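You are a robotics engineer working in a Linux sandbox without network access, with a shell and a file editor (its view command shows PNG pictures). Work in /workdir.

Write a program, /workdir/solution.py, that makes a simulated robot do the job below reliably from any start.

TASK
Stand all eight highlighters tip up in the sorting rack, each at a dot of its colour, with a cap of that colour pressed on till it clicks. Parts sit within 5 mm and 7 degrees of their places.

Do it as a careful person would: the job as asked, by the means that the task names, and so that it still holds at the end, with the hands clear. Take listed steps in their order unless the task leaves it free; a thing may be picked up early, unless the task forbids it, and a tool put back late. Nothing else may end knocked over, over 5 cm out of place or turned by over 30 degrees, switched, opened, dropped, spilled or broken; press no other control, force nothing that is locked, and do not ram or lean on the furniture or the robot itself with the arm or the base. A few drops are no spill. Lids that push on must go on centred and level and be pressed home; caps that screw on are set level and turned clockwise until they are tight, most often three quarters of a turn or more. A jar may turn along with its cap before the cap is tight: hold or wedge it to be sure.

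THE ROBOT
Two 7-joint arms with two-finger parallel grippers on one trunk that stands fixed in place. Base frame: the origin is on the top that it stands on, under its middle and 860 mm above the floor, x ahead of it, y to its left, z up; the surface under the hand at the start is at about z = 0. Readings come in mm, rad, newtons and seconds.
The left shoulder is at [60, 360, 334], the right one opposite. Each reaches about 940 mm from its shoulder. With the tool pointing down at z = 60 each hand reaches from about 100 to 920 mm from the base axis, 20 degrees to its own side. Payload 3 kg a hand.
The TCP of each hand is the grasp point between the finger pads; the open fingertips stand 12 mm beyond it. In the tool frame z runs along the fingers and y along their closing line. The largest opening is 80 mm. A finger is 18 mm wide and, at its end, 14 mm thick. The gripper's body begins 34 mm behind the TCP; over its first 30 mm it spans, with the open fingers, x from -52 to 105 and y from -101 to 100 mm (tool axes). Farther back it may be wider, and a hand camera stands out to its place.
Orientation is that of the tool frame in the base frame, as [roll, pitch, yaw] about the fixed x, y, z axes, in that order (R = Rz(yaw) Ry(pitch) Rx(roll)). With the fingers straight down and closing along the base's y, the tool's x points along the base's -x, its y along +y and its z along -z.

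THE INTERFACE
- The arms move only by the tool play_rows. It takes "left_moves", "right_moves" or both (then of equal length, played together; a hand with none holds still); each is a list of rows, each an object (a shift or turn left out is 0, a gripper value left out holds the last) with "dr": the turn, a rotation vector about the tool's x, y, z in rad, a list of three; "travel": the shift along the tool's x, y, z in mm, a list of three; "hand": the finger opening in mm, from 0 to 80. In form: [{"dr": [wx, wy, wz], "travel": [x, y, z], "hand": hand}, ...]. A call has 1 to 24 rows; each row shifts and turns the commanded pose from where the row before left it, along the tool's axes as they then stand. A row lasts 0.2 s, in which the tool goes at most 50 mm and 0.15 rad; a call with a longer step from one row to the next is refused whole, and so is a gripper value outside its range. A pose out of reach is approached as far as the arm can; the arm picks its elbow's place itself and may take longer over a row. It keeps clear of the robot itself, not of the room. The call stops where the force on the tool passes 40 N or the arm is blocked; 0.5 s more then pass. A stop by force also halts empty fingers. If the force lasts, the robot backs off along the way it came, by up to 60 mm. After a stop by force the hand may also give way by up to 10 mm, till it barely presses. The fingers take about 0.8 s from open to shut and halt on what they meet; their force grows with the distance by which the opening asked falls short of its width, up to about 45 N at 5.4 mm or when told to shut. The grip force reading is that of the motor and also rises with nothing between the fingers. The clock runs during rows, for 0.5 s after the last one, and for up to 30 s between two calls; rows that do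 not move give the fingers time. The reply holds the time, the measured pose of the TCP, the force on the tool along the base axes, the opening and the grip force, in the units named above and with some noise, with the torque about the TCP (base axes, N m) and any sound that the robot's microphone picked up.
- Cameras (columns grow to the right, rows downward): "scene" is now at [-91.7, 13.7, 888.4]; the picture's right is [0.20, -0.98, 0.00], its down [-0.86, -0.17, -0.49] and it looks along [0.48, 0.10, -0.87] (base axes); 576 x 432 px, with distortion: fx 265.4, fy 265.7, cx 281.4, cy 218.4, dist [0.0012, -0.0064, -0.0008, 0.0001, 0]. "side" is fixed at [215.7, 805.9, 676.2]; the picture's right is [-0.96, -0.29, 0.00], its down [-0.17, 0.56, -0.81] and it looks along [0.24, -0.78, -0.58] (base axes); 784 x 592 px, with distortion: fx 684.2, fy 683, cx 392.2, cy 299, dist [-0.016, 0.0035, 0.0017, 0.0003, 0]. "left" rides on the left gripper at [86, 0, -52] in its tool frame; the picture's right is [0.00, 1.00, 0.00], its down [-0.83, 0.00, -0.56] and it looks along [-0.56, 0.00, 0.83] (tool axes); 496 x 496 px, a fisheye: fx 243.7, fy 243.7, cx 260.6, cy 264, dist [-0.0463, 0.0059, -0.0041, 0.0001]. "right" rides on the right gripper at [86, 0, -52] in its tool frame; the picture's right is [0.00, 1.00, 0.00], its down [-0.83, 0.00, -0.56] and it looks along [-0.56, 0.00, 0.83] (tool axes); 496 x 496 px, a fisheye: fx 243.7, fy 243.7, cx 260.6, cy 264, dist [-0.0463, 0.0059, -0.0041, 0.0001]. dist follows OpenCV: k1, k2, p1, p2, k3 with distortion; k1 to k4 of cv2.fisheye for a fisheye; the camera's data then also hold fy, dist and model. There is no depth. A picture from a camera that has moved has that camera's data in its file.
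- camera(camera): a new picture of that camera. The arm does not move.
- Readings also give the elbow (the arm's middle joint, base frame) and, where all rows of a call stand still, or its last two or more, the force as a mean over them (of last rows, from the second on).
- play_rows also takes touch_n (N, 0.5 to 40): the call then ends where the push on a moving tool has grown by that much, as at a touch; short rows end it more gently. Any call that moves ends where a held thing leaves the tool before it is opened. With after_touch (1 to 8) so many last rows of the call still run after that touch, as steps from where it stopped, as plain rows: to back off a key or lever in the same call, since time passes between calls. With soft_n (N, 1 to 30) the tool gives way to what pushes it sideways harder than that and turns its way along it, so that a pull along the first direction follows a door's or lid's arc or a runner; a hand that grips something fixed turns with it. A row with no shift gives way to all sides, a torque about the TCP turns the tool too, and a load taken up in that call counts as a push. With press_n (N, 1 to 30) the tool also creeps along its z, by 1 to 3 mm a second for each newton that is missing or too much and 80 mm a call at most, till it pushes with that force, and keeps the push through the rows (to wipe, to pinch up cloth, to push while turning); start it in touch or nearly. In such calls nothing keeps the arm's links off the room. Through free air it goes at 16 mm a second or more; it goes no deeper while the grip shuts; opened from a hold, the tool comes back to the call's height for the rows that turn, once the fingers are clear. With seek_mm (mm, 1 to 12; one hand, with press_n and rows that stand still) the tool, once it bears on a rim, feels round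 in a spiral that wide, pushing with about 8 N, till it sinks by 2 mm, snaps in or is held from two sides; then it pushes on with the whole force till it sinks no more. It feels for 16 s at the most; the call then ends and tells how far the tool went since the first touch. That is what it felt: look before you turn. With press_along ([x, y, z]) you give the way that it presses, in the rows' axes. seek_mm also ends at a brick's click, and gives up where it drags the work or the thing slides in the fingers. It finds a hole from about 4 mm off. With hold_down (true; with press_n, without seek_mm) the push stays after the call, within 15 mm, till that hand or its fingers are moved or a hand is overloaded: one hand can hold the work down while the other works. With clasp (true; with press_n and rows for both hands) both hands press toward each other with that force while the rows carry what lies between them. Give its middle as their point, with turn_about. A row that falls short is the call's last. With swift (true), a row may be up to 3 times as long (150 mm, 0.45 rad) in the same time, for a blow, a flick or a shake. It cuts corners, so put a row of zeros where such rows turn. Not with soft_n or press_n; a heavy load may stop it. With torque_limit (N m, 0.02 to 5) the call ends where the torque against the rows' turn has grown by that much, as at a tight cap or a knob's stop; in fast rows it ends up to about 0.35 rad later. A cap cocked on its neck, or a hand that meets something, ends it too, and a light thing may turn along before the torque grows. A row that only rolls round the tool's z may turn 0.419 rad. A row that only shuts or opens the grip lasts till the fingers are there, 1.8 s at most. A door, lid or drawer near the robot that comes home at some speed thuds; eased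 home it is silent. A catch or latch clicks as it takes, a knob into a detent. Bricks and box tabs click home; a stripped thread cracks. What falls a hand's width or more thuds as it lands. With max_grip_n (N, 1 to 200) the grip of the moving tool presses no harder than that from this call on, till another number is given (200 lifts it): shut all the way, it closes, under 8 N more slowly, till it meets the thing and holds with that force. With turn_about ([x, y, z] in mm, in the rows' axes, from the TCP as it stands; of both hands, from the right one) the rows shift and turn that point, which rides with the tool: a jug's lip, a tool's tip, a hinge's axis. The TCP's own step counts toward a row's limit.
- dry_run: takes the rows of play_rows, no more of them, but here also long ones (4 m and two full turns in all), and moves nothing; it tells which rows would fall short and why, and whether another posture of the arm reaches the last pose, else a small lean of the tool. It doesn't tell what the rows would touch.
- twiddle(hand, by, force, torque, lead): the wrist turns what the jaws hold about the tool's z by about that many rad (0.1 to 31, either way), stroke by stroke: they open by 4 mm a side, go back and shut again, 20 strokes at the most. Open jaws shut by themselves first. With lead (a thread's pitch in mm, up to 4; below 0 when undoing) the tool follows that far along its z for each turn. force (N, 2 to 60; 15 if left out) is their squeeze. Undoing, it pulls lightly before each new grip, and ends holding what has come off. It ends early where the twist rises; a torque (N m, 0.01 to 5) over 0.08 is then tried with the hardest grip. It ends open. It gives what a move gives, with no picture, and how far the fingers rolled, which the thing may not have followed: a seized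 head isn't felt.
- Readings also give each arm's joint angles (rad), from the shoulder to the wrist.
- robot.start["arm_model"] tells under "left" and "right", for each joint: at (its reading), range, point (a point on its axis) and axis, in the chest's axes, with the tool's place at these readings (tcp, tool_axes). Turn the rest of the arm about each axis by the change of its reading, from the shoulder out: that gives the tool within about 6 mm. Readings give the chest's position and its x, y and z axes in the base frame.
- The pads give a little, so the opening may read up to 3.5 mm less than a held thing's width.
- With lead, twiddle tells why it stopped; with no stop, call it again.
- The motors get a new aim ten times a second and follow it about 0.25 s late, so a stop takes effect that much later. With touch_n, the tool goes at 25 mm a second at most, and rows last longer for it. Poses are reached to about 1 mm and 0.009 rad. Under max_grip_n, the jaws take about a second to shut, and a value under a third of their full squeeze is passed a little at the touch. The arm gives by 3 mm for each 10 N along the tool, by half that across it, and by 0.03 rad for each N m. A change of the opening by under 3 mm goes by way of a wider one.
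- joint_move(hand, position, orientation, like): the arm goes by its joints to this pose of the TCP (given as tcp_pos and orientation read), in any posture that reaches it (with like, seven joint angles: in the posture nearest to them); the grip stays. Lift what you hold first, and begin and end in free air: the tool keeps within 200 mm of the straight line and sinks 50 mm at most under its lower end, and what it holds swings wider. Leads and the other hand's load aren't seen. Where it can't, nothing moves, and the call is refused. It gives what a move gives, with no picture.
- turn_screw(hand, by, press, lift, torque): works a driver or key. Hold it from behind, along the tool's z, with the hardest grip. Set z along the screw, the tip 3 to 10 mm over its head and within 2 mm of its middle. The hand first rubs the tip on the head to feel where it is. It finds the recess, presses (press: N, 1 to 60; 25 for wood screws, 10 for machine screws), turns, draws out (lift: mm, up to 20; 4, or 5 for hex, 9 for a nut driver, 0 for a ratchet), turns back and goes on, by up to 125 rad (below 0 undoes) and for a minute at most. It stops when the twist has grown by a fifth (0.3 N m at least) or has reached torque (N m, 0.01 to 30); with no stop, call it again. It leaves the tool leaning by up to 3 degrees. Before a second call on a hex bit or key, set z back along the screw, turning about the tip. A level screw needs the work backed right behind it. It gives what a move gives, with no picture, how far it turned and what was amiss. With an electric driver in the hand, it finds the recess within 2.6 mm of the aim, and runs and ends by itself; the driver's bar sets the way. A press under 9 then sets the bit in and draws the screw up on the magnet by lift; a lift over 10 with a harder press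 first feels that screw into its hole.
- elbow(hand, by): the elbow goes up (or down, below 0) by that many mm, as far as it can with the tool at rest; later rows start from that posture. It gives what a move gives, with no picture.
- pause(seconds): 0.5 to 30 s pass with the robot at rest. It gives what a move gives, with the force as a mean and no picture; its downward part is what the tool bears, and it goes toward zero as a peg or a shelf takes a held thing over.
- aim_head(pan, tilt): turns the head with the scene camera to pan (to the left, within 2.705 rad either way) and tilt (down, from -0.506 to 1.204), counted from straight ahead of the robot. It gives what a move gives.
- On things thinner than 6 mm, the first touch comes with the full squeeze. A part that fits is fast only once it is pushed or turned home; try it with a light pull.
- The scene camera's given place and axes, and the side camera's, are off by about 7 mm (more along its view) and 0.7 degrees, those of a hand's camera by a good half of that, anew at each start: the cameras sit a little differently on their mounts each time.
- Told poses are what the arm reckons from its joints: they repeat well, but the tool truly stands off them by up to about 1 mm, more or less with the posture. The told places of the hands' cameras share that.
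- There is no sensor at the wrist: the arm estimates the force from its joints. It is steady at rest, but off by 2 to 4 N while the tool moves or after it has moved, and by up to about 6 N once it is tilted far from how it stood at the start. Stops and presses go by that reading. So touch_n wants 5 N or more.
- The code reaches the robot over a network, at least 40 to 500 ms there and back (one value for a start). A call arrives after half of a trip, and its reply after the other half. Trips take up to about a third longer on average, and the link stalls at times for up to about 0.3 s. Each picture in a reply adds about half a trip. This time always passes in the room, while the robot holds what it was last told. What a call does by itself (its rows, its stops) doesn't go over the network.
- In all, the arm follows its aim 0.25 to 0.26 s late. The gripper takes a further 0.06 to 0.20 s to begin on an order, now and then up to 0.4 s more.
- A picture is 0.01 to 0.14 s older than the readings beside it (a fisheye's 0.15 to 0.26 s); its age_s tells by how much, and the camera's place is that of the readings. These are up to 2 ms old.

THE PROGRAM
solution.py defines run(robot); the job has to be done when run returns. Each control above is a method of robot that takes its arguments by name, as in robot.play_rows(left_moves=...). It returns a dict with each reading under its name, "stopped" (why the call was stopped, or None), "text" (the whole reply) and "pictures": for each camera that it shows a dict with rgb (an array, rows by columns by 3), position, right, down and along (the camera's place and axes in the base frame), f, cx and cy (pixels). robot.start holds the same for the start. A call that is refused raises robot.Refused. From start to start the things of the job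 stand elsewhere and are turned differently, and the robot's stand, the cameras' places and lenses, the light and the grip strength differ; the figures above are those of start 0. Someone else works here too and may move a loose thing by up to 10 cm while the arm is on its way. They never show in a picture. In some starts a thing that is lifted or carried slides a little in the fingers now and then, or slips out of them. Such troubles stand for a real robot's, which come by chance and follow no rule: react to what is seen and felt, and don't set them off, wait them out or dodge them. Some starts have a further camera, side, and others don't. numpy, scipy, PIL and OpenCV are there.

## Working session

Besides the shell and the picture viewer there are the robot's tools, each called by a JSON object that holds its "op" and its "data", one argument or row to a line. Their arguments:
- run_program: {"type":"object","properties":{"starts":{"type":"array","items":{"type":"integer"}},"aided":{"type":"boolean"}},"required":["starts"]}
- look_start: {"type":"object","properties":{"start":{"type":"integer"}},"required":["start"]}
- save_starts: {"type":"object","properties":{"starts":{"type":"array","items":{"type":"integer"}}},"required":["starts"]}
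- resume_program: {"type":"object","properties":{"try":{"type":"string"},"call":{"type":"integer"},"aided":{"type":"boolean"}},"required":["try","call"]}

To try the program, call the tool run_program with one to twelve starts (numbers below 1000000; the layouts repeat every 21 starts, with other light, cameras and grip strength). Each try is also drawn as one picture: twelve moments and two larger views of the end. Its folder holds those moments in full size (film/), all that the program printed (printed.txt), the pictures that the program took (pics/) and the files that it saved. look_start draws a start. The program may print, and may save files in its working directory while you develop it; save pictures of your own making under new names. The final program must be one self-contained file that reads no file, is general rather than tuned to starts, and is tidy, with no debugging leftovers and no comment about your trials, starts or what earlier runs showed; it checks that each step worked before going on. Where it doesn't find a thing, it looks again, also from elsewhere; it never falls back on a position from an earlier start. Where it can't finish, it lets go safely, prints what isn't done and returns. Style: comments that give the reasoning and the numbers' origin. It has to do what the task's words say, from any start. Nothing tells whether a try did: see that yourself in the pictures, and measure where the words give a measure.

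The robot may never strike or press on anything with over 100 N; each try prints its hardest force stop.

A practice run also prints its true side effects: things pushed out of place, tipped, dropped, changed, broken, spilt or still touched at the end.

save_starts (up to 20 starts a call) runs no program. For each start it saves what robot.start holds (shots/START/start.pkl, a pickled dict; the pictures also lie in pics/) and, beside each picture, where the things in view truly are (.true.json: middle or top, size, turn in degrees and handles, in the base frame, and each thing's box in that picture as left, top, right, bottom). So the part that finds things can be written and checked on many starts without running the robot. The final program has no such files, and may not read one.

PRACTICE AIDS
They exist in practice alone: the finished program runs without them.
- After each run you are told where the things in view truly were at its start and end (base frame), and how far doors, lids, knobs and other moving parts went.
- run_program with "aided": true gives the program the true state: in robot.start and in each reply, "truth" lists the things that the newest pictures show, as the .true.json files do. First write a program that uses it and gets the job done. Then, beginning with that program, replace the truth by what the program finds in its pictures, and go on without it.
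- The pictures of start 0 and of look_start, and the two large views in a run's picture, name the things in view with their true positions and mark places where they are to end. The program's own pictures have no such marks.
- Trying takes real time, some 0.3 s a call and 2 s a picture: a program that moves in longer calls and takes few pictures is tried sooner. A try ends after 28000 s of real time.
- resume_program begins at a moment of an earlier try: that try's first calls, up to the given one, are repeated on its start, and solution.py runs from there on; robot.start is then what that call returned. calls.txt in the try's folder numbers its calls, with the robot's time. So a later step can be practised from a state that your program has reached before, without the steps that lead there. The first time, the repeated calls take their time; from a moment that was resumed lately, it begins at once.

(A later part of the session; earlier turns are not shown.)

```bash
cd /workdir && cat src/c_parts.py src/d_rack.py
```

```text
class Shape:
    """A kind of part as a body of revolution about x, from its foot (a pen's tail, a cap's mouth) up."""

    def __init__(self, name, profile, unsure=()):
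        self.name, self.profile, self.unsure = name, profile, unsure
        self.length, self.radius = np.max(profile, axis=0)
        around = np.linspace(0, 2 * np.pi, 36, endpoint=False)
        self.skin = np.array([(s, r * np.cos(a), r * np.sin(a)) for s, r in profile for a in around])

    def sure(self, heights):
        return np.all([(heights < low) | (heights > high) for low, high in self.unsure], axis=0)


# Profiles (height, radius) read off close pictures. Unsure are the stretches where the colour's edge is
# not the convex outline: the step at the pen's shoulder and its chisel nib.
PEN = Shape("pen", [(0, 4.8), (0.7, 5.4), (2, 5.7), (30, 6.3), (60, 6.65), (96.5, 6.85), (104, 5.8), (110, 5.2),
                    (116, 4.2), (120, 3.3), (123.5, 2.4), (129, 1.2)], unsure=[(96.6, 105), (123, 130)])
CAP = Shape("cap", [(0, 7.6), (0.5, 7.8), (15, 7.85), (28, 7.75), (36, 7.5), (43, 7.1), (46, 6.7), (47.4, 6.0),
                    (48, 4.8)])
CAPPED = Shape("capped pen", PEN.profile[:5] + [(CAP_SEAT - HOLE_FLOOR + s, r) for s, r in CAP.profile])
NIB = HOLE_FLOOR + PEN.length  # the level of a standing pen's tip
RING = 44.0  # the height of the black ring on a cap
COARSEST = 1.7  # mm per pixel; in coarser pictures the two ends of a part look alike


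@dataclass(frozen=True, eq=False)
class Part:
    shape: Shape
    colour: str
    pose: Pose
    grain: float = 0.0  # mm per pixel of the picture that it was measured in

    def at(self, height):
        return self.pose.p + np.multiply.outer(height, self.axis)

    @property
    def axis(self):
        return self.pose.R[:, 0]

    @property
    def middle(self):
        return self.at(self.shape.length / 2)

    @property
    def kind(self):
        return self.shape, self.colour

    @property
    def on_end(self):
        return self.axis[2] > 0.9

    def distance(self, points):
        """From the part's axis."""
        return segment_distance(points, self.at(0), self.at(self.shape.length))

    def same(self, other):
        """Whether both have to be the one part, because two could not lie within each other like that."""
        return self.kind == other.kind and self.distance(other.middle) < 11

    def carried(self, by):
        return replace(self, pose=by @ self.pose)

    def __str__(self):
        return f"{self.colour} {self.shape.name}"


class Fit(NamedTuple):
    part: Part
    share: float  # of its visible outline, the share that lies on an edge
    length: float  # that outline's, in pixels

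    @property
    def worth(self):
        """The length that lies on edges, beyond the share that would by chance."""
        return (self.share - 0.3) * self.length


def lying(shape, colour, middle, direction):
    """A part on the table. The pen's barrel thickens toward its shoulder, which lifts that end."""
    slope, foot_level = (0.011, 5.9) if shape is PEN else (0.0, shape.radius)
    axis = unit(unit(direction * [1, 1, 0]) + slope * UP)
    foot = (middle - axis * shape.length / 2) * [1, 1, 0] + foot_level * UP
    return Part(shape, colour, Pose(foot, frame(UP - axis * axis[2], axis)))


def outline(view, part):
    """Points of the part's outline in its own frame, their pixels, outward normals and spacing."""
    skin = part.shape.skin
    rays = view.camera.into(part.pose.out(skin))
    rays = rays @ frame(rays.mean(0), np.array([1.0, 0.0, 0.0]))
    hull = cv2.convexHull((1000 * rays[:, :2] / rays[:, 2:]).astype(np.float32), returnPoints=False)[:, 0]
    loop = skin[np.r_[hull, hull[0]]]
    way = np.r_[0, np.cumsum(np.linalg.norm(np.diff(view.pixels(part.pose.out(loop)), axis=0), axis=1))]
    points = np.stack([np.interp(np.linspace(0, way[-1], 140, endpoint=False), way, c) for c in loop.T], 1)
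    pixels = view.pixels(part.pose.out(points))
    normals = unit(np.roll(pixels, -1, 0) - np.roll(pixels, 1, 0) + 1e-9) @ [[0, -1], [1, 0]]
    return points, pixels, normals, way[-1] / len(points)


def edge_offsets(view, colour, pixels, normals, reach, strict=True):
    """How far along each normal the nearest place is where the colour ends; nan where there is none."""
    steps = np.arange(-reach - 2.5, reach + 2.6, 0.5)
    tint = view.tint_of(colour, pixels[:, None] + steps[:, None] * normals[:, None], strict)
    means = (tint[:, :-3] + tint[:, 1:-2] + tint[:, 2:-1] + tint[:, 3:]) / 4
    inner, outer = means[:, :-5], means[:, 5:]
    fall = inner - outer
    before, here, after = fall[:, :-2], fall[:, 1:-1], fall[:, 2:]
    # The grain of the tint is about 1.5 grey levels.
    edge = (here >= before) & (here > after) & (here > 4.5) & (outer < 0.6 * inner)[:, 1:-1]
    offsets = np.where(edge, steps[5:-5] + 0.25 * (after - before) / (2 * here - before - after + 1e-6), np.inf)
    nearest = offsets[np.arange(len(offsets)), np.abs(offsets).argmin(1)]
    return np.where(np.isfinite(nearest), nearest, np.nan)


def fit(view, part, spread, pivot, hidden=None, strict=True):
    """Move a part till its outline lies on the edges of its colour.

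    spread says how far it may be from the guess: along its own x, y, z and about y and z at the height
    pivot.
    """
    spread, pivot = np.array(spread, float), np.array([pivot, 0.0, 0.0])

    def moved(change):
        R = spin(np.r_[0, change[3:]])
        return replace(part, pose=part.pose @ Pose(pivot + change[:3] - R @ pivot, R))

    change = np.zeros(5)
    for reach in (12, 8, 5, 3, 3, 3):
        now = moved(change * spread)
        points, pixels, normals, step = outline(view, now)
        seen = view.shows(now.pose.out(points)) & now.shape.sure(points[:, 0])
        if hidden is not None:
            seen &= ~hidden(now.pose.out(points))
        offsets = edge_offsets(view, part.colour, pixels, normals, reach, strict)
        use = seen & np.isfinite(offsets)
        if use.sum() < 20:
            return Fit(part, 0.0, 0.0)
        slopes = np.stack([((view.pixels(moved((change + nudge) * spread).pose.out(points)) - pixels) * normals).sum(1)
                           for nudge in 0.01 * np.eye(5)], 1)[use] / 0.01
        # Neighbouring edges err alike, so each counts as if it were off by a pixel; outliers count less.
        weighted = slopes.T / (1 + (offsets[use] / (reach / 3)) ** 2)
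        change += np.linalg.solve(weighted @ slopes + np.eye(5), weighted @ offsets[use] - change)
    # A cap's ring and clip make edges too, but beyond them the colour goes on.
    goes_on = view.sample(view.masks[part.colour], (pixels + 6 * normals)[None])[0] > 0.5
    on_edge = np.abs(offsets[use & ~goes_on]) < 1.0
    return Fit(moved(change * spread), on_edge.sum() / seen.sum(), step * seen.sum())


def in_fingers(view, held):
    """The best fit of a held part, given in the tool's frame. It may have slid or swung between the pads."""
    pivot = float(np.clip(-held.pose.p @ held.axis, 0, held.shape.length))
    # The camera looks nearly along a cap, and so tells less of a slide along it than the grip does.
    spread = (4 if held.shape is PEN else 1.5, 2, 2, 0.08, 0.012)
    rated = []
    for slid, swung in product((0, -7, 7, -15, 15, -28, 28), (0, -0.2, 0.2, -0.45, 0.45, -0.75, 0.75)):
        if -5 < pivot - slid < held.shape.length + 5:
            R = spin([0, swung, 0])
            guess = view.tool @ held.pose @ Pose([pivot, 0, 0] - R @ [pivot - slid, 0, 0], R)
            # Seen along its length a part mirrors the table, which turns green to yellow and purple to red.
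            found = fit(view, replace(held, pose=guess), spread, pivot - slid, strict=False)
            unlikely = 4 * np.sqrt(abs(slid)) + 20 * np.sqrt(abs(swung))
            rated.append((found.worth - unlikely, found))
    return max(rated, key=lambda pair: pair[0])[1]


def ring_darkness(view, cap):
    """By what share colour and brightness dip where the cap's ring should be, on the side toward the camera."""
    eye = cap.pose.into(view.camera.p)
    around = np.arctan2(eye[2], eye[1]) + np.linspace(-0.7, 0.7, 7)
    heights = np.array([RING - 10, RING - 7, RING - 1, RING, RING + 1])
    points = np.stack(np.broadcast_arrays(heights[:, None], 7.1 * np.cos(around), 7.1 * np.sin(around)), -1)
    pixels = view.pixels(cap.pose.out(points))
    levels = np.array([view.tint_of(cap.colour, pixels), view.sample(view.rgb, pixels).max(-1)]).mean(-1)
    return np.mean(1 - np.minimum(levels[:, 2:].min(1) / (levels[:, :2].mean(1) + 1e-6), 1))


def patches(view, colour, hidden, known):
    """The patches of a colour as points on the table, but for what is hidden or belongs to a known part."""
    for blob in view.blobs(colour, 25):
        points = view.on_level(blob, 7.0)
        keep = ~hidden(points)
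        for part in known:
            if part.colour == colour:
                keep &= part.distance(points) > part.shape.radius + 1.5 * view.mm_per_pixel(part.middle) ** 2
        if keep.sum() >= 25:
            yield points[keep]


def fit_on_table(view, guess, hidden):
    """A lying part is tried both ways round: a pen's outline tells its ends apart, a cap's ring does."""
    if guess.on_end:
        return fit(view, guess, (0.01, 6, 6, 1e-4, 1e-4), 0, hidden)
    tries = []
    for sign in (1, -1):
        part = lying(*guess.kind, guess.middle, sign * guess.axis)
        part, share, length = fit(view, part, (10, 5, 0.01, 1e-4, 0.2), part.shape.length / 2, hidden)
        rating = share + (ring_darkness(view, part) if part.shape is CAP else 0)
        tries.append((rating, Fit(replace(part, grain=view.mm_per_pixel(part.middle)), share, length)))
    return max(tries, key=lambda pair: pair[0])[1]


def beside(hidden, known, colour):
    """Extends a test for hidden points to those by known parts of the colour, where another shows no edge."""
    def covered(points):
        return np.any([hidden(points)] + [part.distance(points) < part.shape.radius + 2
                                          for part in known if part.colour == colour], axis=0)
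    return covered


def lying_parts(view, hidden, known=()):
    """The pens and caps that the view shows whole, lying on the table, other than the known ones."""
    found = []
    for colour in COLOURS:
        for points in patches(view, colour, hidden, known):
            direction = np.linalg.eigh(np.cov(points.T))[1][:, 2]
            along = (points - points.mean(0)) @ direction
            middle = points.mean(0) + direction * (along.min() + along.max()) / 2
            shape = PEN if np.ptp(along) > (PEN.length + CAP.length) / 2 else CAP
            if view.mm_per_pixel(middle) < COARSEST and 0.7 < np.ptp(along) / shape.length < 1.5:
                guess = lying(shape, colour, middle, direction)
                part, share, _ = fit_on_table(view, guess, beside(hidden, known, colour))
                if share > 0.7 and in_full_view(view, part, hidden) and not any(part.same(old) for old in known):
                    found.append(part)
    return found


def parts_on_end(view, shape, colour, hidden, known):
    """A dropped part may come to stand on its foot. Its patch then stretches away from under the camera."""
    for points in patches(view, colour, hidden, known):
        away = (points - view.camera.p) * [1, 1, 0]
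        foot = points[np.linalg.norm(away, axis=1).argmin()] * [1, 1, 0] + shape.radius * unit(away.mean(0))
        part, share, _ = fit_on_table(view, Part(shape, colour, Pose(foot, frame(heading(0), UP))), hidden)
        if share > 0.8 and in_full_view(view, part, hidden) and not any(part.same(old) for old in known):
            yield part


def in_full_view(view, part, hidden):
    points = part.at(np.linspace(-3, part.shape.length + 3, 12))
    return view.mm_per_pixel(part.middle) < COARSEST and view.shows(points).all() and not hidden(points).any()


def dots_in(view):
    """The colour, place and pixel of each patch that has the size and roundness of a dot on the rack's top."""
    found = []
    rim = (DOT_RADIUS + 1.5) * np.array([heading(a) for a in np.arange(0, 6.2, np.pi / 4)])
    for colour in COLOURS:
        for blob in view.blobs(colour, 15):
            points = view.on_level(blob, RACK_TOP)
            place = points.mean(0)
            narrow, wide = half_widths(points)
            sized = abs(narrow + wide - 2 * DOT_RADIUS) < 2 + view.mm_per_pixel(place)
            if sized and wide < 1.25 * narrow and view.shows(place + rim).all():
                found.append((colour, place, blob.mean(0)))
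    return found


def holes_in(view):
    """The colours and places, in their order, of the longest row of holes whose two dots the view shows."""
    pairs = [(a[0], (a[1] + b[1]) / 2, unit(np.cross(UP, a[1] - b[1]))) for a, b in combinations(dots_in(view), 2)
             if a[0] == b[0] and abs(np.linalg.norm(a[1] - b[1]) - 2 * DOT_OFFSET) < 3.5]
    rows = [sorted((pair for pair in pairs if np.linalg.norm(np.cross(pair[1] - middle, along)) < PITCH / 2),
                   key=lambda pair: pair[1] @ along) for _, middle, along in pairs]
    row = max(rows, key=len, default=[])
    return tuple(pair[0] for pair in row), np.array([pair[1] for pair in row])


@dataclass(frozen=True, eq=False)
class Rack:
    """The frame lies in the middle of the top, with x toward hole 0, the one that is filled first."""
    pose: Pose
    colours: tuple

    @staticmethod
    def find(view):
        """The rack, if the view shows the pair of dots of each of its holes."""
        colours, holes = holes_in(view)
        if len(holes) != HOLES or np.any(np.abs(np.linalg.norm(np.diff(holes, axis=0), axis=1) - PITCH) > 4):
            return None
        return Rack(Pose(holes.mean(0), frame(UP, holes[0] - holes[-1])), colours)

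    @property
    def along(self):
        return self.pose.R[:, 0]

    def hole(self, index, aside=0.0):
        return self.pose.out([((HOLES - 1) / 2 - index) * PITCH, aside, 0])

    def moved(self, x, y, turned=0.0):
        return replace(self, pose=Pose(self.pose.p + [x, y, 0], spin(turned * UP) @ self.pose.R))

    def reversed(self):
        return replace(self.moved(0, 0, np.pi), colours=self.colours[::-1])

    def dots(self):
        return np.array([self.hole(i, side * DOT_OFFSET) for i in range(HOLES) for side in (1, -1)])

    def balls(self):
        """The block as two layers of points, close enough that no finger fits between them."""
        grid = np.meshgrid(*(np.linspace(-half, half, int(half / 6)) for half in RACK_HALF), [0, 8 - RACK_TOP])
        points = self.pose.out(np.stack(grid, -1).reshape(-1, 3))
        return np.c_[points, np.full(len(points), 0.5)]

    def match(self, view):
        """Which of the rack's dots the view shows near their places, and at which pixels."""
        dots, numbers, pixels = self.dots(), [], []
        for colour, place, pixel in dots_in(view):
            number = np.linalg.norm(dots - place, axis=1).argmin()
            if self.colours[number // 2] == colour and np.linalg.norm(dots[number] - place) < 14:
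                numbers.append(number)
                pixels.append(pixel)
        return np.array(numbers, int), np.array(pixels).reshape(-1, 2)

    def followed(self, view):
        """The rack where the view has it: the same one, unless more of its dots fit at another place."""
        seen = dots_in(view)
        if len(seen) < 5:
            return self
        dots, places = self.dots(), np.array([place for _, place, _ in seen])
        alike = np.array([[colour == self.colours[i // 2] for i in range(len(dots))] for colour, _, _ in seen])
        best, most = self, max(len(self.match(view)[0]) + 1, 4)
        # Two seen dots and two of the rack's that are as far apart fix a place; the farthest are the surest.
        for (a, i), (b, j) in sorted(combinations(np.argwhere(alike), 2), key=lambda two: -abs(two[0][1] - two[1][1])):
            there, here = places[b] - places[a], dots[j] - dots[i]
            if i != j and abs(np.linalg.norm(there) - np.linalg.norm(here)) < 4:
                rack = self.moved(0, 0, angle_about(UP, here, there))
                rack = rack.moved(*(places[a] - rack.dots()[i])[:2])
                count = np.sum(alike & (np.linalg.norm(places[:, None] - rack.dots(), axis=-1) < 5))
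                if count > most:
                    best, most = rack, count
        return best

    def content(self, view, hole):
        """How many parts the view shows in a hole (0, the pen, or the pen and its cap), and how they stand."""
        foot = Pose(self.hole(hole) * [1, 1, 0] + HOLE_FLOOR * UP, frame(-self.along, UP))
        # A clip's edge may pass for the neck of a bare pen, so the colour beyond the nib has a say too.
        beyond = foot.out(list(product((PEN.length + 4, PEN.length + 8, CAPPED.length - 2), (-3, 3), (-3, 3))))
        say = 60 * (view.share_of(self.colours[hole], beyond) - 0.4)
        rated = [(-np.inf, 0, None)]
        for count, shape, bonus in ((1, PEN, 0), (2, CAPPED, say)):
            guess = Part(shape, self.colours[hole], foot)
            found = fit(view, guess, (1, 1, 1, 0.02, 0.02), 0, lambda points: points[..., 2] < RACK_TOP + 4)
            # Things behind an empty hole give up to 0.4 of an outline; a clip may hide as much of one.
            if found.share > 0.5 and np.linalg.norm(found.part.middle - guess.middle) < 6:
                rated.append((found.worth + bonus, count, found.part))
        return max(rated, key=lambda option: option[0])[1:]


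def calibrated(rack, mount, views):
    """The rack's place and the camera's true seat on the hand that best explain the dots in all views."""
    matches = [rack.match(view) for view in views]

    def errors(x):
        dots, seat = rack.moved(*x[:3]).dots(), mount @ Pose(x[3:6], spin(x[6:9]))
        off = [view.pixels((view.camera @ (view.tool @ seat).inverse()).out(dots[numbers] + stray)) - pixels
               for view, (numbers, pixels), stray in zip(views, matches, x[9:].reshape(-1, 3))]
        # A dot is found to 0.2 pixels, the camera sits within about 4 mm and 0.008 rad of its told place, and
        # in each view the arm strays by some 0.5 mm from where it reckons to be.
        return np.r_[np.concatenate(off).ravel() / 0.2, x[3:6] / 4, x[6:9] / 0.008, x[9:] / 0.5]

    best = least_squares(errors, np.zeros(9 + 3 * len(views)), loss="soft_l1", x_scale="jac").x
    return rack.moved(*best[:3]), mount @ Pose(best[3:6], spin(best[6:9]))
```

```bash
cd /workdir && cat src/e_arm.py src/f_plan.py
```

```text
# -------------------------------------------------------------------------------------------------- arms

class Trouble(Exception):
    """A step did not work out; the message says what was seen or felt."""


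class Refusal(Trouble):
    """The robot refused a call and did not move."""


class DeadEnd(Trouble):
    """Trying again would change nothing."""


# A degenerate picture or pose may upset the numerics, which counts as a step that did not work out.
MISHAPS = (Trouble, ValueError, cv2.error)


def turn(axis, angles):
    """Rotation matrices about one unit axis, for an array of angles."""
    K = np.cross(np.eye(3), axis)
    angles = np.asarray(angles, float)[..., None, None]
    return np.eye(3) + np.sin(angles) * K + (1 - np.cos(angles)) * (K @ K)


def two_turns(first, second, a, b, sign):
    """The angles with turn(first) turn(second) a = b, for axes at right angles; nan where there are none."""
    p, q = b @ first, a @ second
    rest = sign * np.sqrt((a * a).sum(-1) - p * p - q * q)
    between = p[..., None] * first + q[..., None] * second + rest[..., None] * np.cross(first, second)
    return angle_about(first, between, b), angle_about(second, a, between)


class Kinematics:
    """An arm's joints, and its links as rows of balls (x, y, z, radius). All methods take many postures."""

    def __init__(self, start, name):
        model = start["arm_model"][name]
        chest = Pose(np.array(start["chest position"], float), np.array(start["chest axes"], float).T)
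        self.told = np.array(model["at"])
        self.low, self.high = np.array(model["range"]).T
        self.axes, self.points = unit(np.array(model["axis"]) @ chest.R.T), chest.out(model["point"])
        self.told_tool = chest @ Pose(np.array(model["tcp"]), np.array(model["tool_axes"]).T)

        # The links' sizes are read off the pictures. The forearm reaches the wrist from one side.
        _, shoulder, upper, elbow, wrist, _, flange = self.points
        fingers, forearm = self.told_tool.R[:, 2], self.axes[4] * np.sign(self.axes[4] @ (wrist - elbow))
        balls = [(0, shoulder + side * out * self.axes[1] - down * UP, 62)
                 for side in (1, -1) for out, down in ((70, 0), (30, 90))]
        balls += [(2, shoulder + share * (upper - shoulder), 62) for share in (0.25, 0.45, 0.65, 0.85)]
        balls += [(2, elbow + side * 55 * self.axes[3], 60) for side in (1, -1)]
        balls += [(4, wrist - back * forearm + aside * self.axes[5], radius) for back, aside, radius in
                  ((330, 0, 60), (270, 0, 60), (210, 15, 62), (150, 65, 42), (80, 80, 42), (0, 80, 52), (0, 0, 52))]
        balls += [(5, flange - back * fingers, 50) for back in (135, 85, 35)]
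        balls += [(5, (wrist + flange - 130 * fingers) / 2, 52)]
        self.carrier, self.centres, self.radii = (np.array(column) for column in zip(*balls))
        self.foot = np.array([[*shoulder[:2], z, radius] for z, radius in
                              ((0, 85), (40, 76), (80, 70), (120, 65), (160, 62), (200, 62))])

    def forward(self, q):
        """The tool's places and axes, and the links' balls."""
        R, t = np.tile(np.eye(3), (len(q), 1, 1)), np.zeros((len(q), 3))
        balls = np.zeros((len(q), len(self.radii), 4))
        balls[..., 3] = self.radii
        for i, (axis, point) in enumerate(zip(self.axes, self.points)):
            step = turn(axis, q[:, i] - self.told[i])
            t, R = t + apply(R, point - step @ point), R @ step
            balls[:, self.carrier == i, :3] = self.centres[self.carrier == i] @ R.swapaxes(1, 2) + t[:, None]
        return R @ self.told_tool.p + t, R @ self.told_tool.R, balls

    @np.errstate(invalid="ignore")
    def postures(self, pose):
        """Joint angles that put the tool at the pose, for a fan of angles of the last joint.

        With that angle chosen the wrist's place is known. Its distance from the shoulder gives the
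        elbow's angle, the shoulder's direction as seen from the wrist gives joints 5 and 6, and the
        three joints of the shoulder make up the rest of the turn.
        """
        axes, (shoulder, elbow, wrist) = self.axes, self.points[[1, 3, 4]]
        d7 = np.linspace(self.low[6], self.high[6], 120) - self.told[6]
        whole, back = pose.R @ self.told_tool.R.T, turn(axes[6], -d7)
        wrists = (self.points[6] + back @ (wrist - self.points[6]) - self.told_tool.p) @ whole.T + pose.p
        whole = whole @ back
        fore, upper = wrist - elbow, shoulder - elbow
        cosine = (fore @ fore + upper @ upper - ((wrists - shoulder) ** 2).sum(1)) / 2
        d4 = angle_about(axes[3], fore, upper) - np.arccos(cosine / np.linalg.norm(fore) / np.linalg.norm(upper))
        bend = turn(axes[3], d4)
        before = elbow + apply(bend.swapaxes(1, 2), upper) - wrist
        after = apply(whole.swapaxes(1, 2), shoulder - wrists)
        found = []
        for wrist_sign in (1, -1):
            d5, d6 = two_turns(axes[4], axes[5], after, before, wrist_sign)
            rest = whole @ (bend @ turn(axes[4], d5) @ turn(axes[5], d6)).swapaxes(1, 2)
            for shoulder_sign in (1, -1):
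                d1, d2 = two_turns(axes[0], axes[1], np.tile(axes[2], (len(d7), 1)), rest @ axes[2], shoulder_sign)
                last = (turn(axes[0], d1) @ turn(axes[1], d2)).swapaxes(1, 2) @ rest
                found.append(np.stack([d1, d2, angle_about(axes[2], axes[1], last @ axes[1]), d4, d5, d6, d7], 1))
        middle = (self.low + self.high) / 2
        q = (np.concatenate(found) + self.told - middle + np.pi) % (2 * np.pi) - np.pi + middle
        return q[((q > self.low) & (q < self.high)).all(1)]


class Link:
    """The line to the robot. It keeps the latest readings, and whether a click has been heard."""

    def __init__(self, robot):
        self.robot, self.now, self.clicked = robot, robot.start, False

    def call(self, control, **arguments):
        """Returns why the call was stopped, if it was."""
        try:
            self.now = getattr(self.robot, control)(**arguments)
        except self.robot.Refused as refused:
            raise Refusal(f"{control} was refused: {refused}") from refused
        self.clicked |= any(sound in (self.now.get("heard") or "") for sound in ("snap", "click"))
        return self.now["stopped"]


class Arm(Kinematics):
    """An arm's readings and its plain moves."""

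    def __init__(self, link, name):
        super().__init__(link.now, name)
        self.link, self.name = link, name
        self.mount = Pose(CAMERA_PLACE, frame(CAMERA_AXES[:, 2], CAMERA_AXES[:, 0]))
        self.rest = None  # the posture in which it waits while the other arm works
        self.barred = []  # poses that it has failed to reach, and that are not to be planned again

    @property
    def tool(self):
        R = Rotation.from_euler("xyz", self.link.now[f"{self.name}_orientation"]).as_matrix()
        return Pose(np.array(self.link.now[f"{self.name}_tcp_pos"], float), R)

    @property
    def joints(self):
        return np.array(self.link.now[f"{self.name}_joint angles"], float)

    @property
    def gap(self):
        return self.link.now[f"{self.name}_finger_gap"]

    def tool_at(self, q):
        p, R, _ = self.forward(q[None])
        return Pose(p[0], R[0])

    def look(self):
        # A fisheye's picture is up to 0.26 s old, so the arm has to have stood still for that long.
        self.link.call("pause", seconds=0.5)
        picture = self.link.robot.camera(camera=self.name)["pictures"][self.name]
        return View(picture, self.tool, self.mount, self.gap)

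    def play(self, rows, **options):
        return self.link.call("play_rows", **{f"{self.name}_moves": rows}, **options)

    def set_gap(self, gap):
        if abs(gap - self.gap) > 1:
            self.play([{"hand": float(gap)}, {}])

    def press_down(self, force, **options):
        self.play([{}] * 6, press_n=force, press_along=(-UP @ self.tool.R).tolist(), **options)

    def slide(self, *legs, **options):
        """Go straight from pose to pose; each leg is a pose and the mm per row. Returns why it stopped, if it did."""
        rows, at = [], self.tool
        for goal, step in legs:
            turned = Rotation.from_matrix(at.R.T @ goal.R).as_rotvec()
            count = int(max(np.linalg.norm(goal.p - at.p) / step, np.linalg.norm(turned) / 0.1)) + 1
            rows += [{"dr": (turned / count).tolist(),
                      "travel": ((goal.p - at.p) @ at.R @ spin(turned * i / count) / count).tolist()}
                     for i in range(count)]
            at = goal
        for first in range(0, len(rows), 24):
            stopped = self.play(rows[first:first + 24], **options)
            if stopped:
                return stopped
        return None

    def glide(self, *goals):
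        """Go straight through free air. Rows count from the commanded pose, which a press leaves some mm
        off the true one; a second, short move makes up for that."""
        stopped = self.slide(*((goal, 25) for goal in goals))
        if not stopped and self.tool.distance(goals[-1]) > 4:
            stopped = self.slide((goals[-1], 25))
        self.expect(stopped, goals[-1])

    def swing(self, q):
        """Go to a posture by the joints."""
        goal = self.tool_at(q)
        self.expect(self.link.call("joint_move", hand=self.name, position=goal.p.tolist(), like=q.tolist(),
                                   orientation=Rotation.from_matrix(goal.R).as_euler("xyz").tolist()), goal)

    def expect(self, stopped, goal):
        if stopped or self.tool.distance(goal) > 6:
            if not stopped or "force" in stopped:
                self.barred.append(goal)
            raise Trouble(stopped or f"the {self.name} hand fell short of its aim")


# ---------------------------------------------------------------------------------------------- planning

TALLEST = 280.0  # a spray bottle, the tallest kind of thing on the bench
# The elbow is straight at 0.47 rad, and beyond 2.8 the robot finds the forearm too close to the upper arm.
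# With the sixth joint under 0 the hand is folded back onto the forearm.
LEAST_ANGLES = np.array([-np.inf, -np.inf, -np.inf, 0.65, -np.inf, 0.1, -np.inf])
MOST_ANGLES = np.array([np.inf, np.inf, np.inf, 2.8, np.inf, np.inf, np.inf])


def hand_boxes(gap, held=None):
    """The hand, and what it holds, as boxes in the tool's frame: from its description and by touch."""
    boxes = [((-20, -102, -46), (20, 102, -34)), ((-33, -102, -103), (33, 102, -45)),
             ((-52, -25, -103), (0, 25, -45)), ((0, -25, -103), (105, 25, -38))]
    for side in (1, -1):
        boxes += [((-9, side * gap / 2, -10), (9, side * (gap / 2 + 14.5), 12.6)),
                  ((-11, side * gap / 2, -34), (11, side * (gap / 2 + 28), -10))]
    if held is not None:
        skin = held.pose.out(held.shape.skin)
        boxes.append((skin.min(0), skin.max(0)))
    return np.sort(np.array(boxes, float), axis=1)


def lowest(p, R, boxes):
    """For each of the tool's poses, the level of the lowest corner of the boxes."""
    up = R[:, None, 2]
    return p[:, 2] + np.minimum(up * boxes[:, 0], up * boxes[:, 1]).sum(-1).min(-1)


def box_room(p, R, boxes, balls):
    """For each of the tool's poses, the least distance between the boxes and the balls."""
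    centres = ((balls[..., :3] - p[:, None]) @ R)[:, :, None]
    outside = np.maximum(np.maximum(boxes[:, 0] - centres, centres - boxes[:, 1]), 0)
    return (np.linalg.norm(outside, axis=-1).min(-1) - balls[..., 3]).min(-1, initial=np.inf)


def ball_room(moving, balls):
    """For each posture, the least distance between its balls and the others."""
    apart = np.linalg.norm(moving[:, :, None, :3] - balls[..., None, :, :3], axis=-1)
    return (apart - moving[:, :, None, 3] - balls[..., None, :, 3]).min((1, 2))


def balls_between(a, b, radius, spacing):
    centres = np.linspace(a, b, int(np.linalg.norm(np.subtract(b, a)) / spacing) + 2)
    return np.c_[centres, np.full(len(centres), radius)]


def stacked(poses):
    return np.array([pose.p for pose in poses]), np.array([pose.R for pose in poses])


class Planner:
    """Finds postures and ways for one arm.

    Its links have to mind the tall things, its hand the low ones too; both are balls. The work area is
    made of discs (x, y, radius), and outside of it the arm stays above bottles and the like.
    """

    def __init__(self, arm, tall, low, area):
        self.arm, self.tall, self.things, self.area = arm, tall, np.vstack([tall, low]), area

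    def area_room(self, p, R, balls):
        hand = np.c_[p - 50 * R[..., 2], np.full(len(p), 110)]
        balls = np.concatenate([balls[:, 10:], hand[:, None]], axis=1)
        inside = (self.area[:, 2] - np.linalg.norm(balls[..., None, :2] - self.area[:, :2], axis=-1)).max(-1)
        return (np.maximum(inside, balls[..., 2] - TALLEST) - balls[..., 3]).min(1)

    def link_room(self, p, R, balls, boxes):
        shoulder, wrist = balls[:, :6], balls[:, -8:]
        return np.min([ball_room(balls, self.tall), ball_room(wrist, self.arm.foot), ball_room(wrist, shoulder),
                       box_room(p, R, boxes, shoulder), self.area_room(p, R, balls),
                       (balls[..., 2] - balls[..., 3]).min(1) - RACK_TOP,
                       balls[..., 0].min(1) + 160], axis=0)  # nothing is known of the room behind the robot

    def rated_postures(self, pose, boxes):
        """The usable postures for a pose, each with a cost: for little slack in a joint, little room, a low
        elbow and a twisted shoulder."""
        q = self.arm.postures(pose)
        slack = np.minimum(q - self.arm.low, self.arm.high - q).min(1)
        usable = (slack > 0.12) & ((q > LEAST_ANGLES) & (q < MOST_ANGLES)).all(1)
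        q, slack = q[usable], slack[usable]
        p, R, balls = self.arm.forward(q)
        room = self.link_room(p, R, balls, boxes)
        cost = (3 * np.maximum(0.6 - slack, 0) + np.maximum(50 - room, 0) / 40
                + (660 - balls[:, 8:10, 2].mean(1)) / 250 + 0.1 * np.abs(q[:, [0, 2]]).sum(1))
        return q[room > 10], cost[room > 10]

    def posture(self, poses, boxes, margin=0.0):
        """The best posture for the first pose from which the arm can go straight on through the others, and
        its cost, which is infinite if there is none."""
        if any(pose.distance(barred) < 40 for pose in poses for barred in self.arm.barred):
            return None, np.inf
        p, R = stacked(poses)
        between = np.linspace(p[:-1], p[1:], 4).reshape(-1, 3) if len(p) > 1 else p
        if box_room(between, np.tile(R[0], (len(between), 1, 1)), boxes, self.things).min() <= margin:
            return None, np.inf
        first, cost = self.rated_postures(poses[0], boxes)
        last = first
        for pose in poses[1:]:
            q, further = self.rated_postures(pose, boxes)
            if len(q) == 0 or len(first) == 0:
                return None, np.inf
            change = np.linalg.norm(last[:, None] - q, axis=-1)
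            last = q[change.argmin(1)]
            cost = np.where(change.min(1) < 0.9, np.maximum(cost, further[change.argmin(1)]), np.inf)
        if len(first) == 0:
            return None, np.inf
        cost = cost + 0.08 * np.linalg.norm(first - self.arm.joints, axis=1)
        return first[cost.argmin()], cost.min()

    def free(self, a, b, boxes):
        """Whether the joints can turn evenly from one posture to another."""
        p, R, balls = self.arm.forward(np.linspace(a, b, int(np.abs(b - a).max() / 0.05) + 2))
        # joint_move takes this way only if the tool keeps within 200 mm of the line and sinks 50 mm at most.
        if segment_distance(p, p[0], p[-1] + 1e-6).max() > 180 or p[:, 2].min() < min(p[0, 2], p[-1, 2]) - 40:
            return False
        room = np.min([self.link_room(p, R, balls, boxes), box_room(p, R, boxes, self.things),
                       lowest(p, R, boxes) - 25], axis=0)
        # The way has to keep 25 mm clear, except that it may begin and end closer to things.
        way = np.r_[0, np.cumsum(np.linalg.norm(np.diff(p, axis=0), axis=1))]
        wanted = np.minimum(room[0] - 3 + 0.1 * way, max(room[-1] - 3, 0) + 0.1 * (way[-1] - way))
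        return bool(np.all(room >= np.minimum(wanted, 25)))

    def routes(self, goal, boxes):
        """Free ways to a posture, as the postures to go through: straight, over a raised point, or by chance."""
        here = self.arm.joints
        if self.free(here, goal, boxes):
            yield [goal]
        for via in self.detours(here, goal):
            p, R, balls = self.arm.forward(via[None])
            room = min(self.link_room(p, R, balls, boxes), box_room(p, R, boxes, self.things), lowest(p, R, boxes) - 25)
            if room > 25 and self.free(here, via, boxes) and self.free(via, goal, boxes):
                yield [via, goal]

    def detours(self, a, b):
        for rise, share in product((50, 110, 190), (0.5, 0.25, 0.75)):
            between = a + share * (b - a)
            q, cost = self.rated_postures(self.arm.tool_at(between).shifted(rise * UP), hand_boxes(80))
            if len(q):
                yield q[np.argmin(np.linalg.norm(q - between, axis=1) + 0.3 * cost)]
        chance = np.random.default_rng(0)
        for spread in np.linspace(0.15, 0.9, 500):
            via = a + chance.uniform(0.1, 0.9) * (b - a) + chance.normal(0, spread, 7)
            yield via.clip(self.arm.low + 0.2, self.arm.high - 0.2).clip(LEAST_ANGLES, MOST_ANGLES)


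def leaning(ahead, lean):
    """The axes of a hand that points down, with its camera ahead and its body leaning that way."""
    return frame(-np.cos(lean) * UP - np.sin(lean) * ahead, ahead)


@dataclass(frozen=True, eq=False)
class Grip:
    """A way to take a part off the table, from above."""
    part: Part
    height: float  # where, over the part's foot
    lean: float  # toward the camera's side; at the rack this lifts the hand's body over the rack's top
    gap: float
    backward: bool = False  # the camera is at the part's foot: no use at the rack, but good for moving the part
    skew: float = 0.0  # the hand is turned by this against the part, which the closing pads then turn along

    @property
    def tool(self):
        along = heading(0) if self.part.on_end else unit(self.part.axis * [1, 1, 0])
        ahead = spin(self.skew * UP) @ along * (-1 if self.backward else 1)
        R, point = leaning(ahead, self.lean), self.part.at(self.height)
        level = 0.8 + 12.6 * np.cos(self.lean) + 9 * abs(np.sin(self.lean))  # the fingertips just clear the table
        return Pose(point - R[:, 2] * max(level - point[2], 0) / np.cos(self.lean), R)

    @property
    def hover(self):
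        """From here the camera sees the whole part over the fingers."""
        return self.tool.shifted(100 * UP)

    def held(self, tool):
        """The part in the tool's frame, once the pads have shut at this pose and pushed it into their middle."""
        point = tool.into(self.part.at(self.height)) * [1, 0, 1]
        axis = unit(spin(self.skew * UP) @ self.part.axis @ tool.R * [1, 0, 1])
        up = np.cross(axis, [0, -np.sign(axis[0]), 0])
        return replace(self.part, pose=Pose(point - self.height * axis, frame(up, axis)))


def grips_on(part, for_rack):
    """The grips worth trying, each with what it is worse by than the plainest."""
    if part.on_end:
        # It is taken near its top, and aslant, so that it can be set down past its tipping point.
        return [(Grip(part, part.shape.length - 24, 0.42, 40.0, skew=skew), 0.0) for skew in ALL_ROUND if not for_rack]
    if for_rack:
        # The pads are 18 mm wide: on a pen they end just under its shoulder, as high as they can.
        heights = (85,) if part.shape is PEN else (26, 18)
        leans, ways, skews = (0.17, 0.08, 0.3), (False,), (0.0,)
    else:
        # Leaning takes the hand's body away from an arm's foot; beyond 0.42 rad the camera nears the table.
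        heights = (64, 85, 42, 103, 20) if part.shape is PEN else (24, 12, 36, 5, 42)
        leans, ways, skews = (0.0, 0.3, -0.3, 0.42), (False, True), (0.0, 0.5, -0.5, 0.9, -0.9)
    # The fingers pass with 5 mm or, where it is tight, 2.5 mm to spare; a cap's clip stands out by 4 mm.
    width = 2 * part.shape.radius + (0 if part.shape is PEN else 8)
    grips = []
    for height, lean, spare, backward, skew in product(heights, leans, (5.0, 2.5), ways, skews):
        gap = (width + 18 * abs(np.sin(skew))) / np.cos(skew) + 2 * spare
        worse = 0.15 * (heights.index(height) + leans.index(lean) + (spare < 5)) + 1.3 * abs(skew)
        grips.append((Grip(part, height, lean, gap, backward, skew), worse))
    return grips


@dataclass(frozen=True, eq=False)
class Approach:
    """A way to bring a held part upright to a hole: the hand points along ahead and first waits to one side."""
    held: Part
    hole: np.ndarray
    ahead: np.ndarray
    side: int
    seat: float  # the level to which the foot is brought

    def tool(self, level, aside=0.0):
        """The tool's pose that has the part's foot over the hole at this level."""
        foot = self.hole * [1, 1, 0] + level * UP + aside
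        return Pose(foot, frame(-self.ahead, UP)) @ self.held.pose.inverse()

    @property
    def entry(self):
        """The level at which the part's foot clears the rack or the nib, even if it has slid a little."""
        return 14 + (RACK_TOP if self.held.shape is PEN else NIB)

    @property
    def wait(self):
        """From here the camera sees the hole past the held part and over the fingers, and the part against
        the bare table."""
        return self.tool(self.entry + 8, 90 * self.side * np.cross(UP, self.ahead) - 125 * self.ahead)
```

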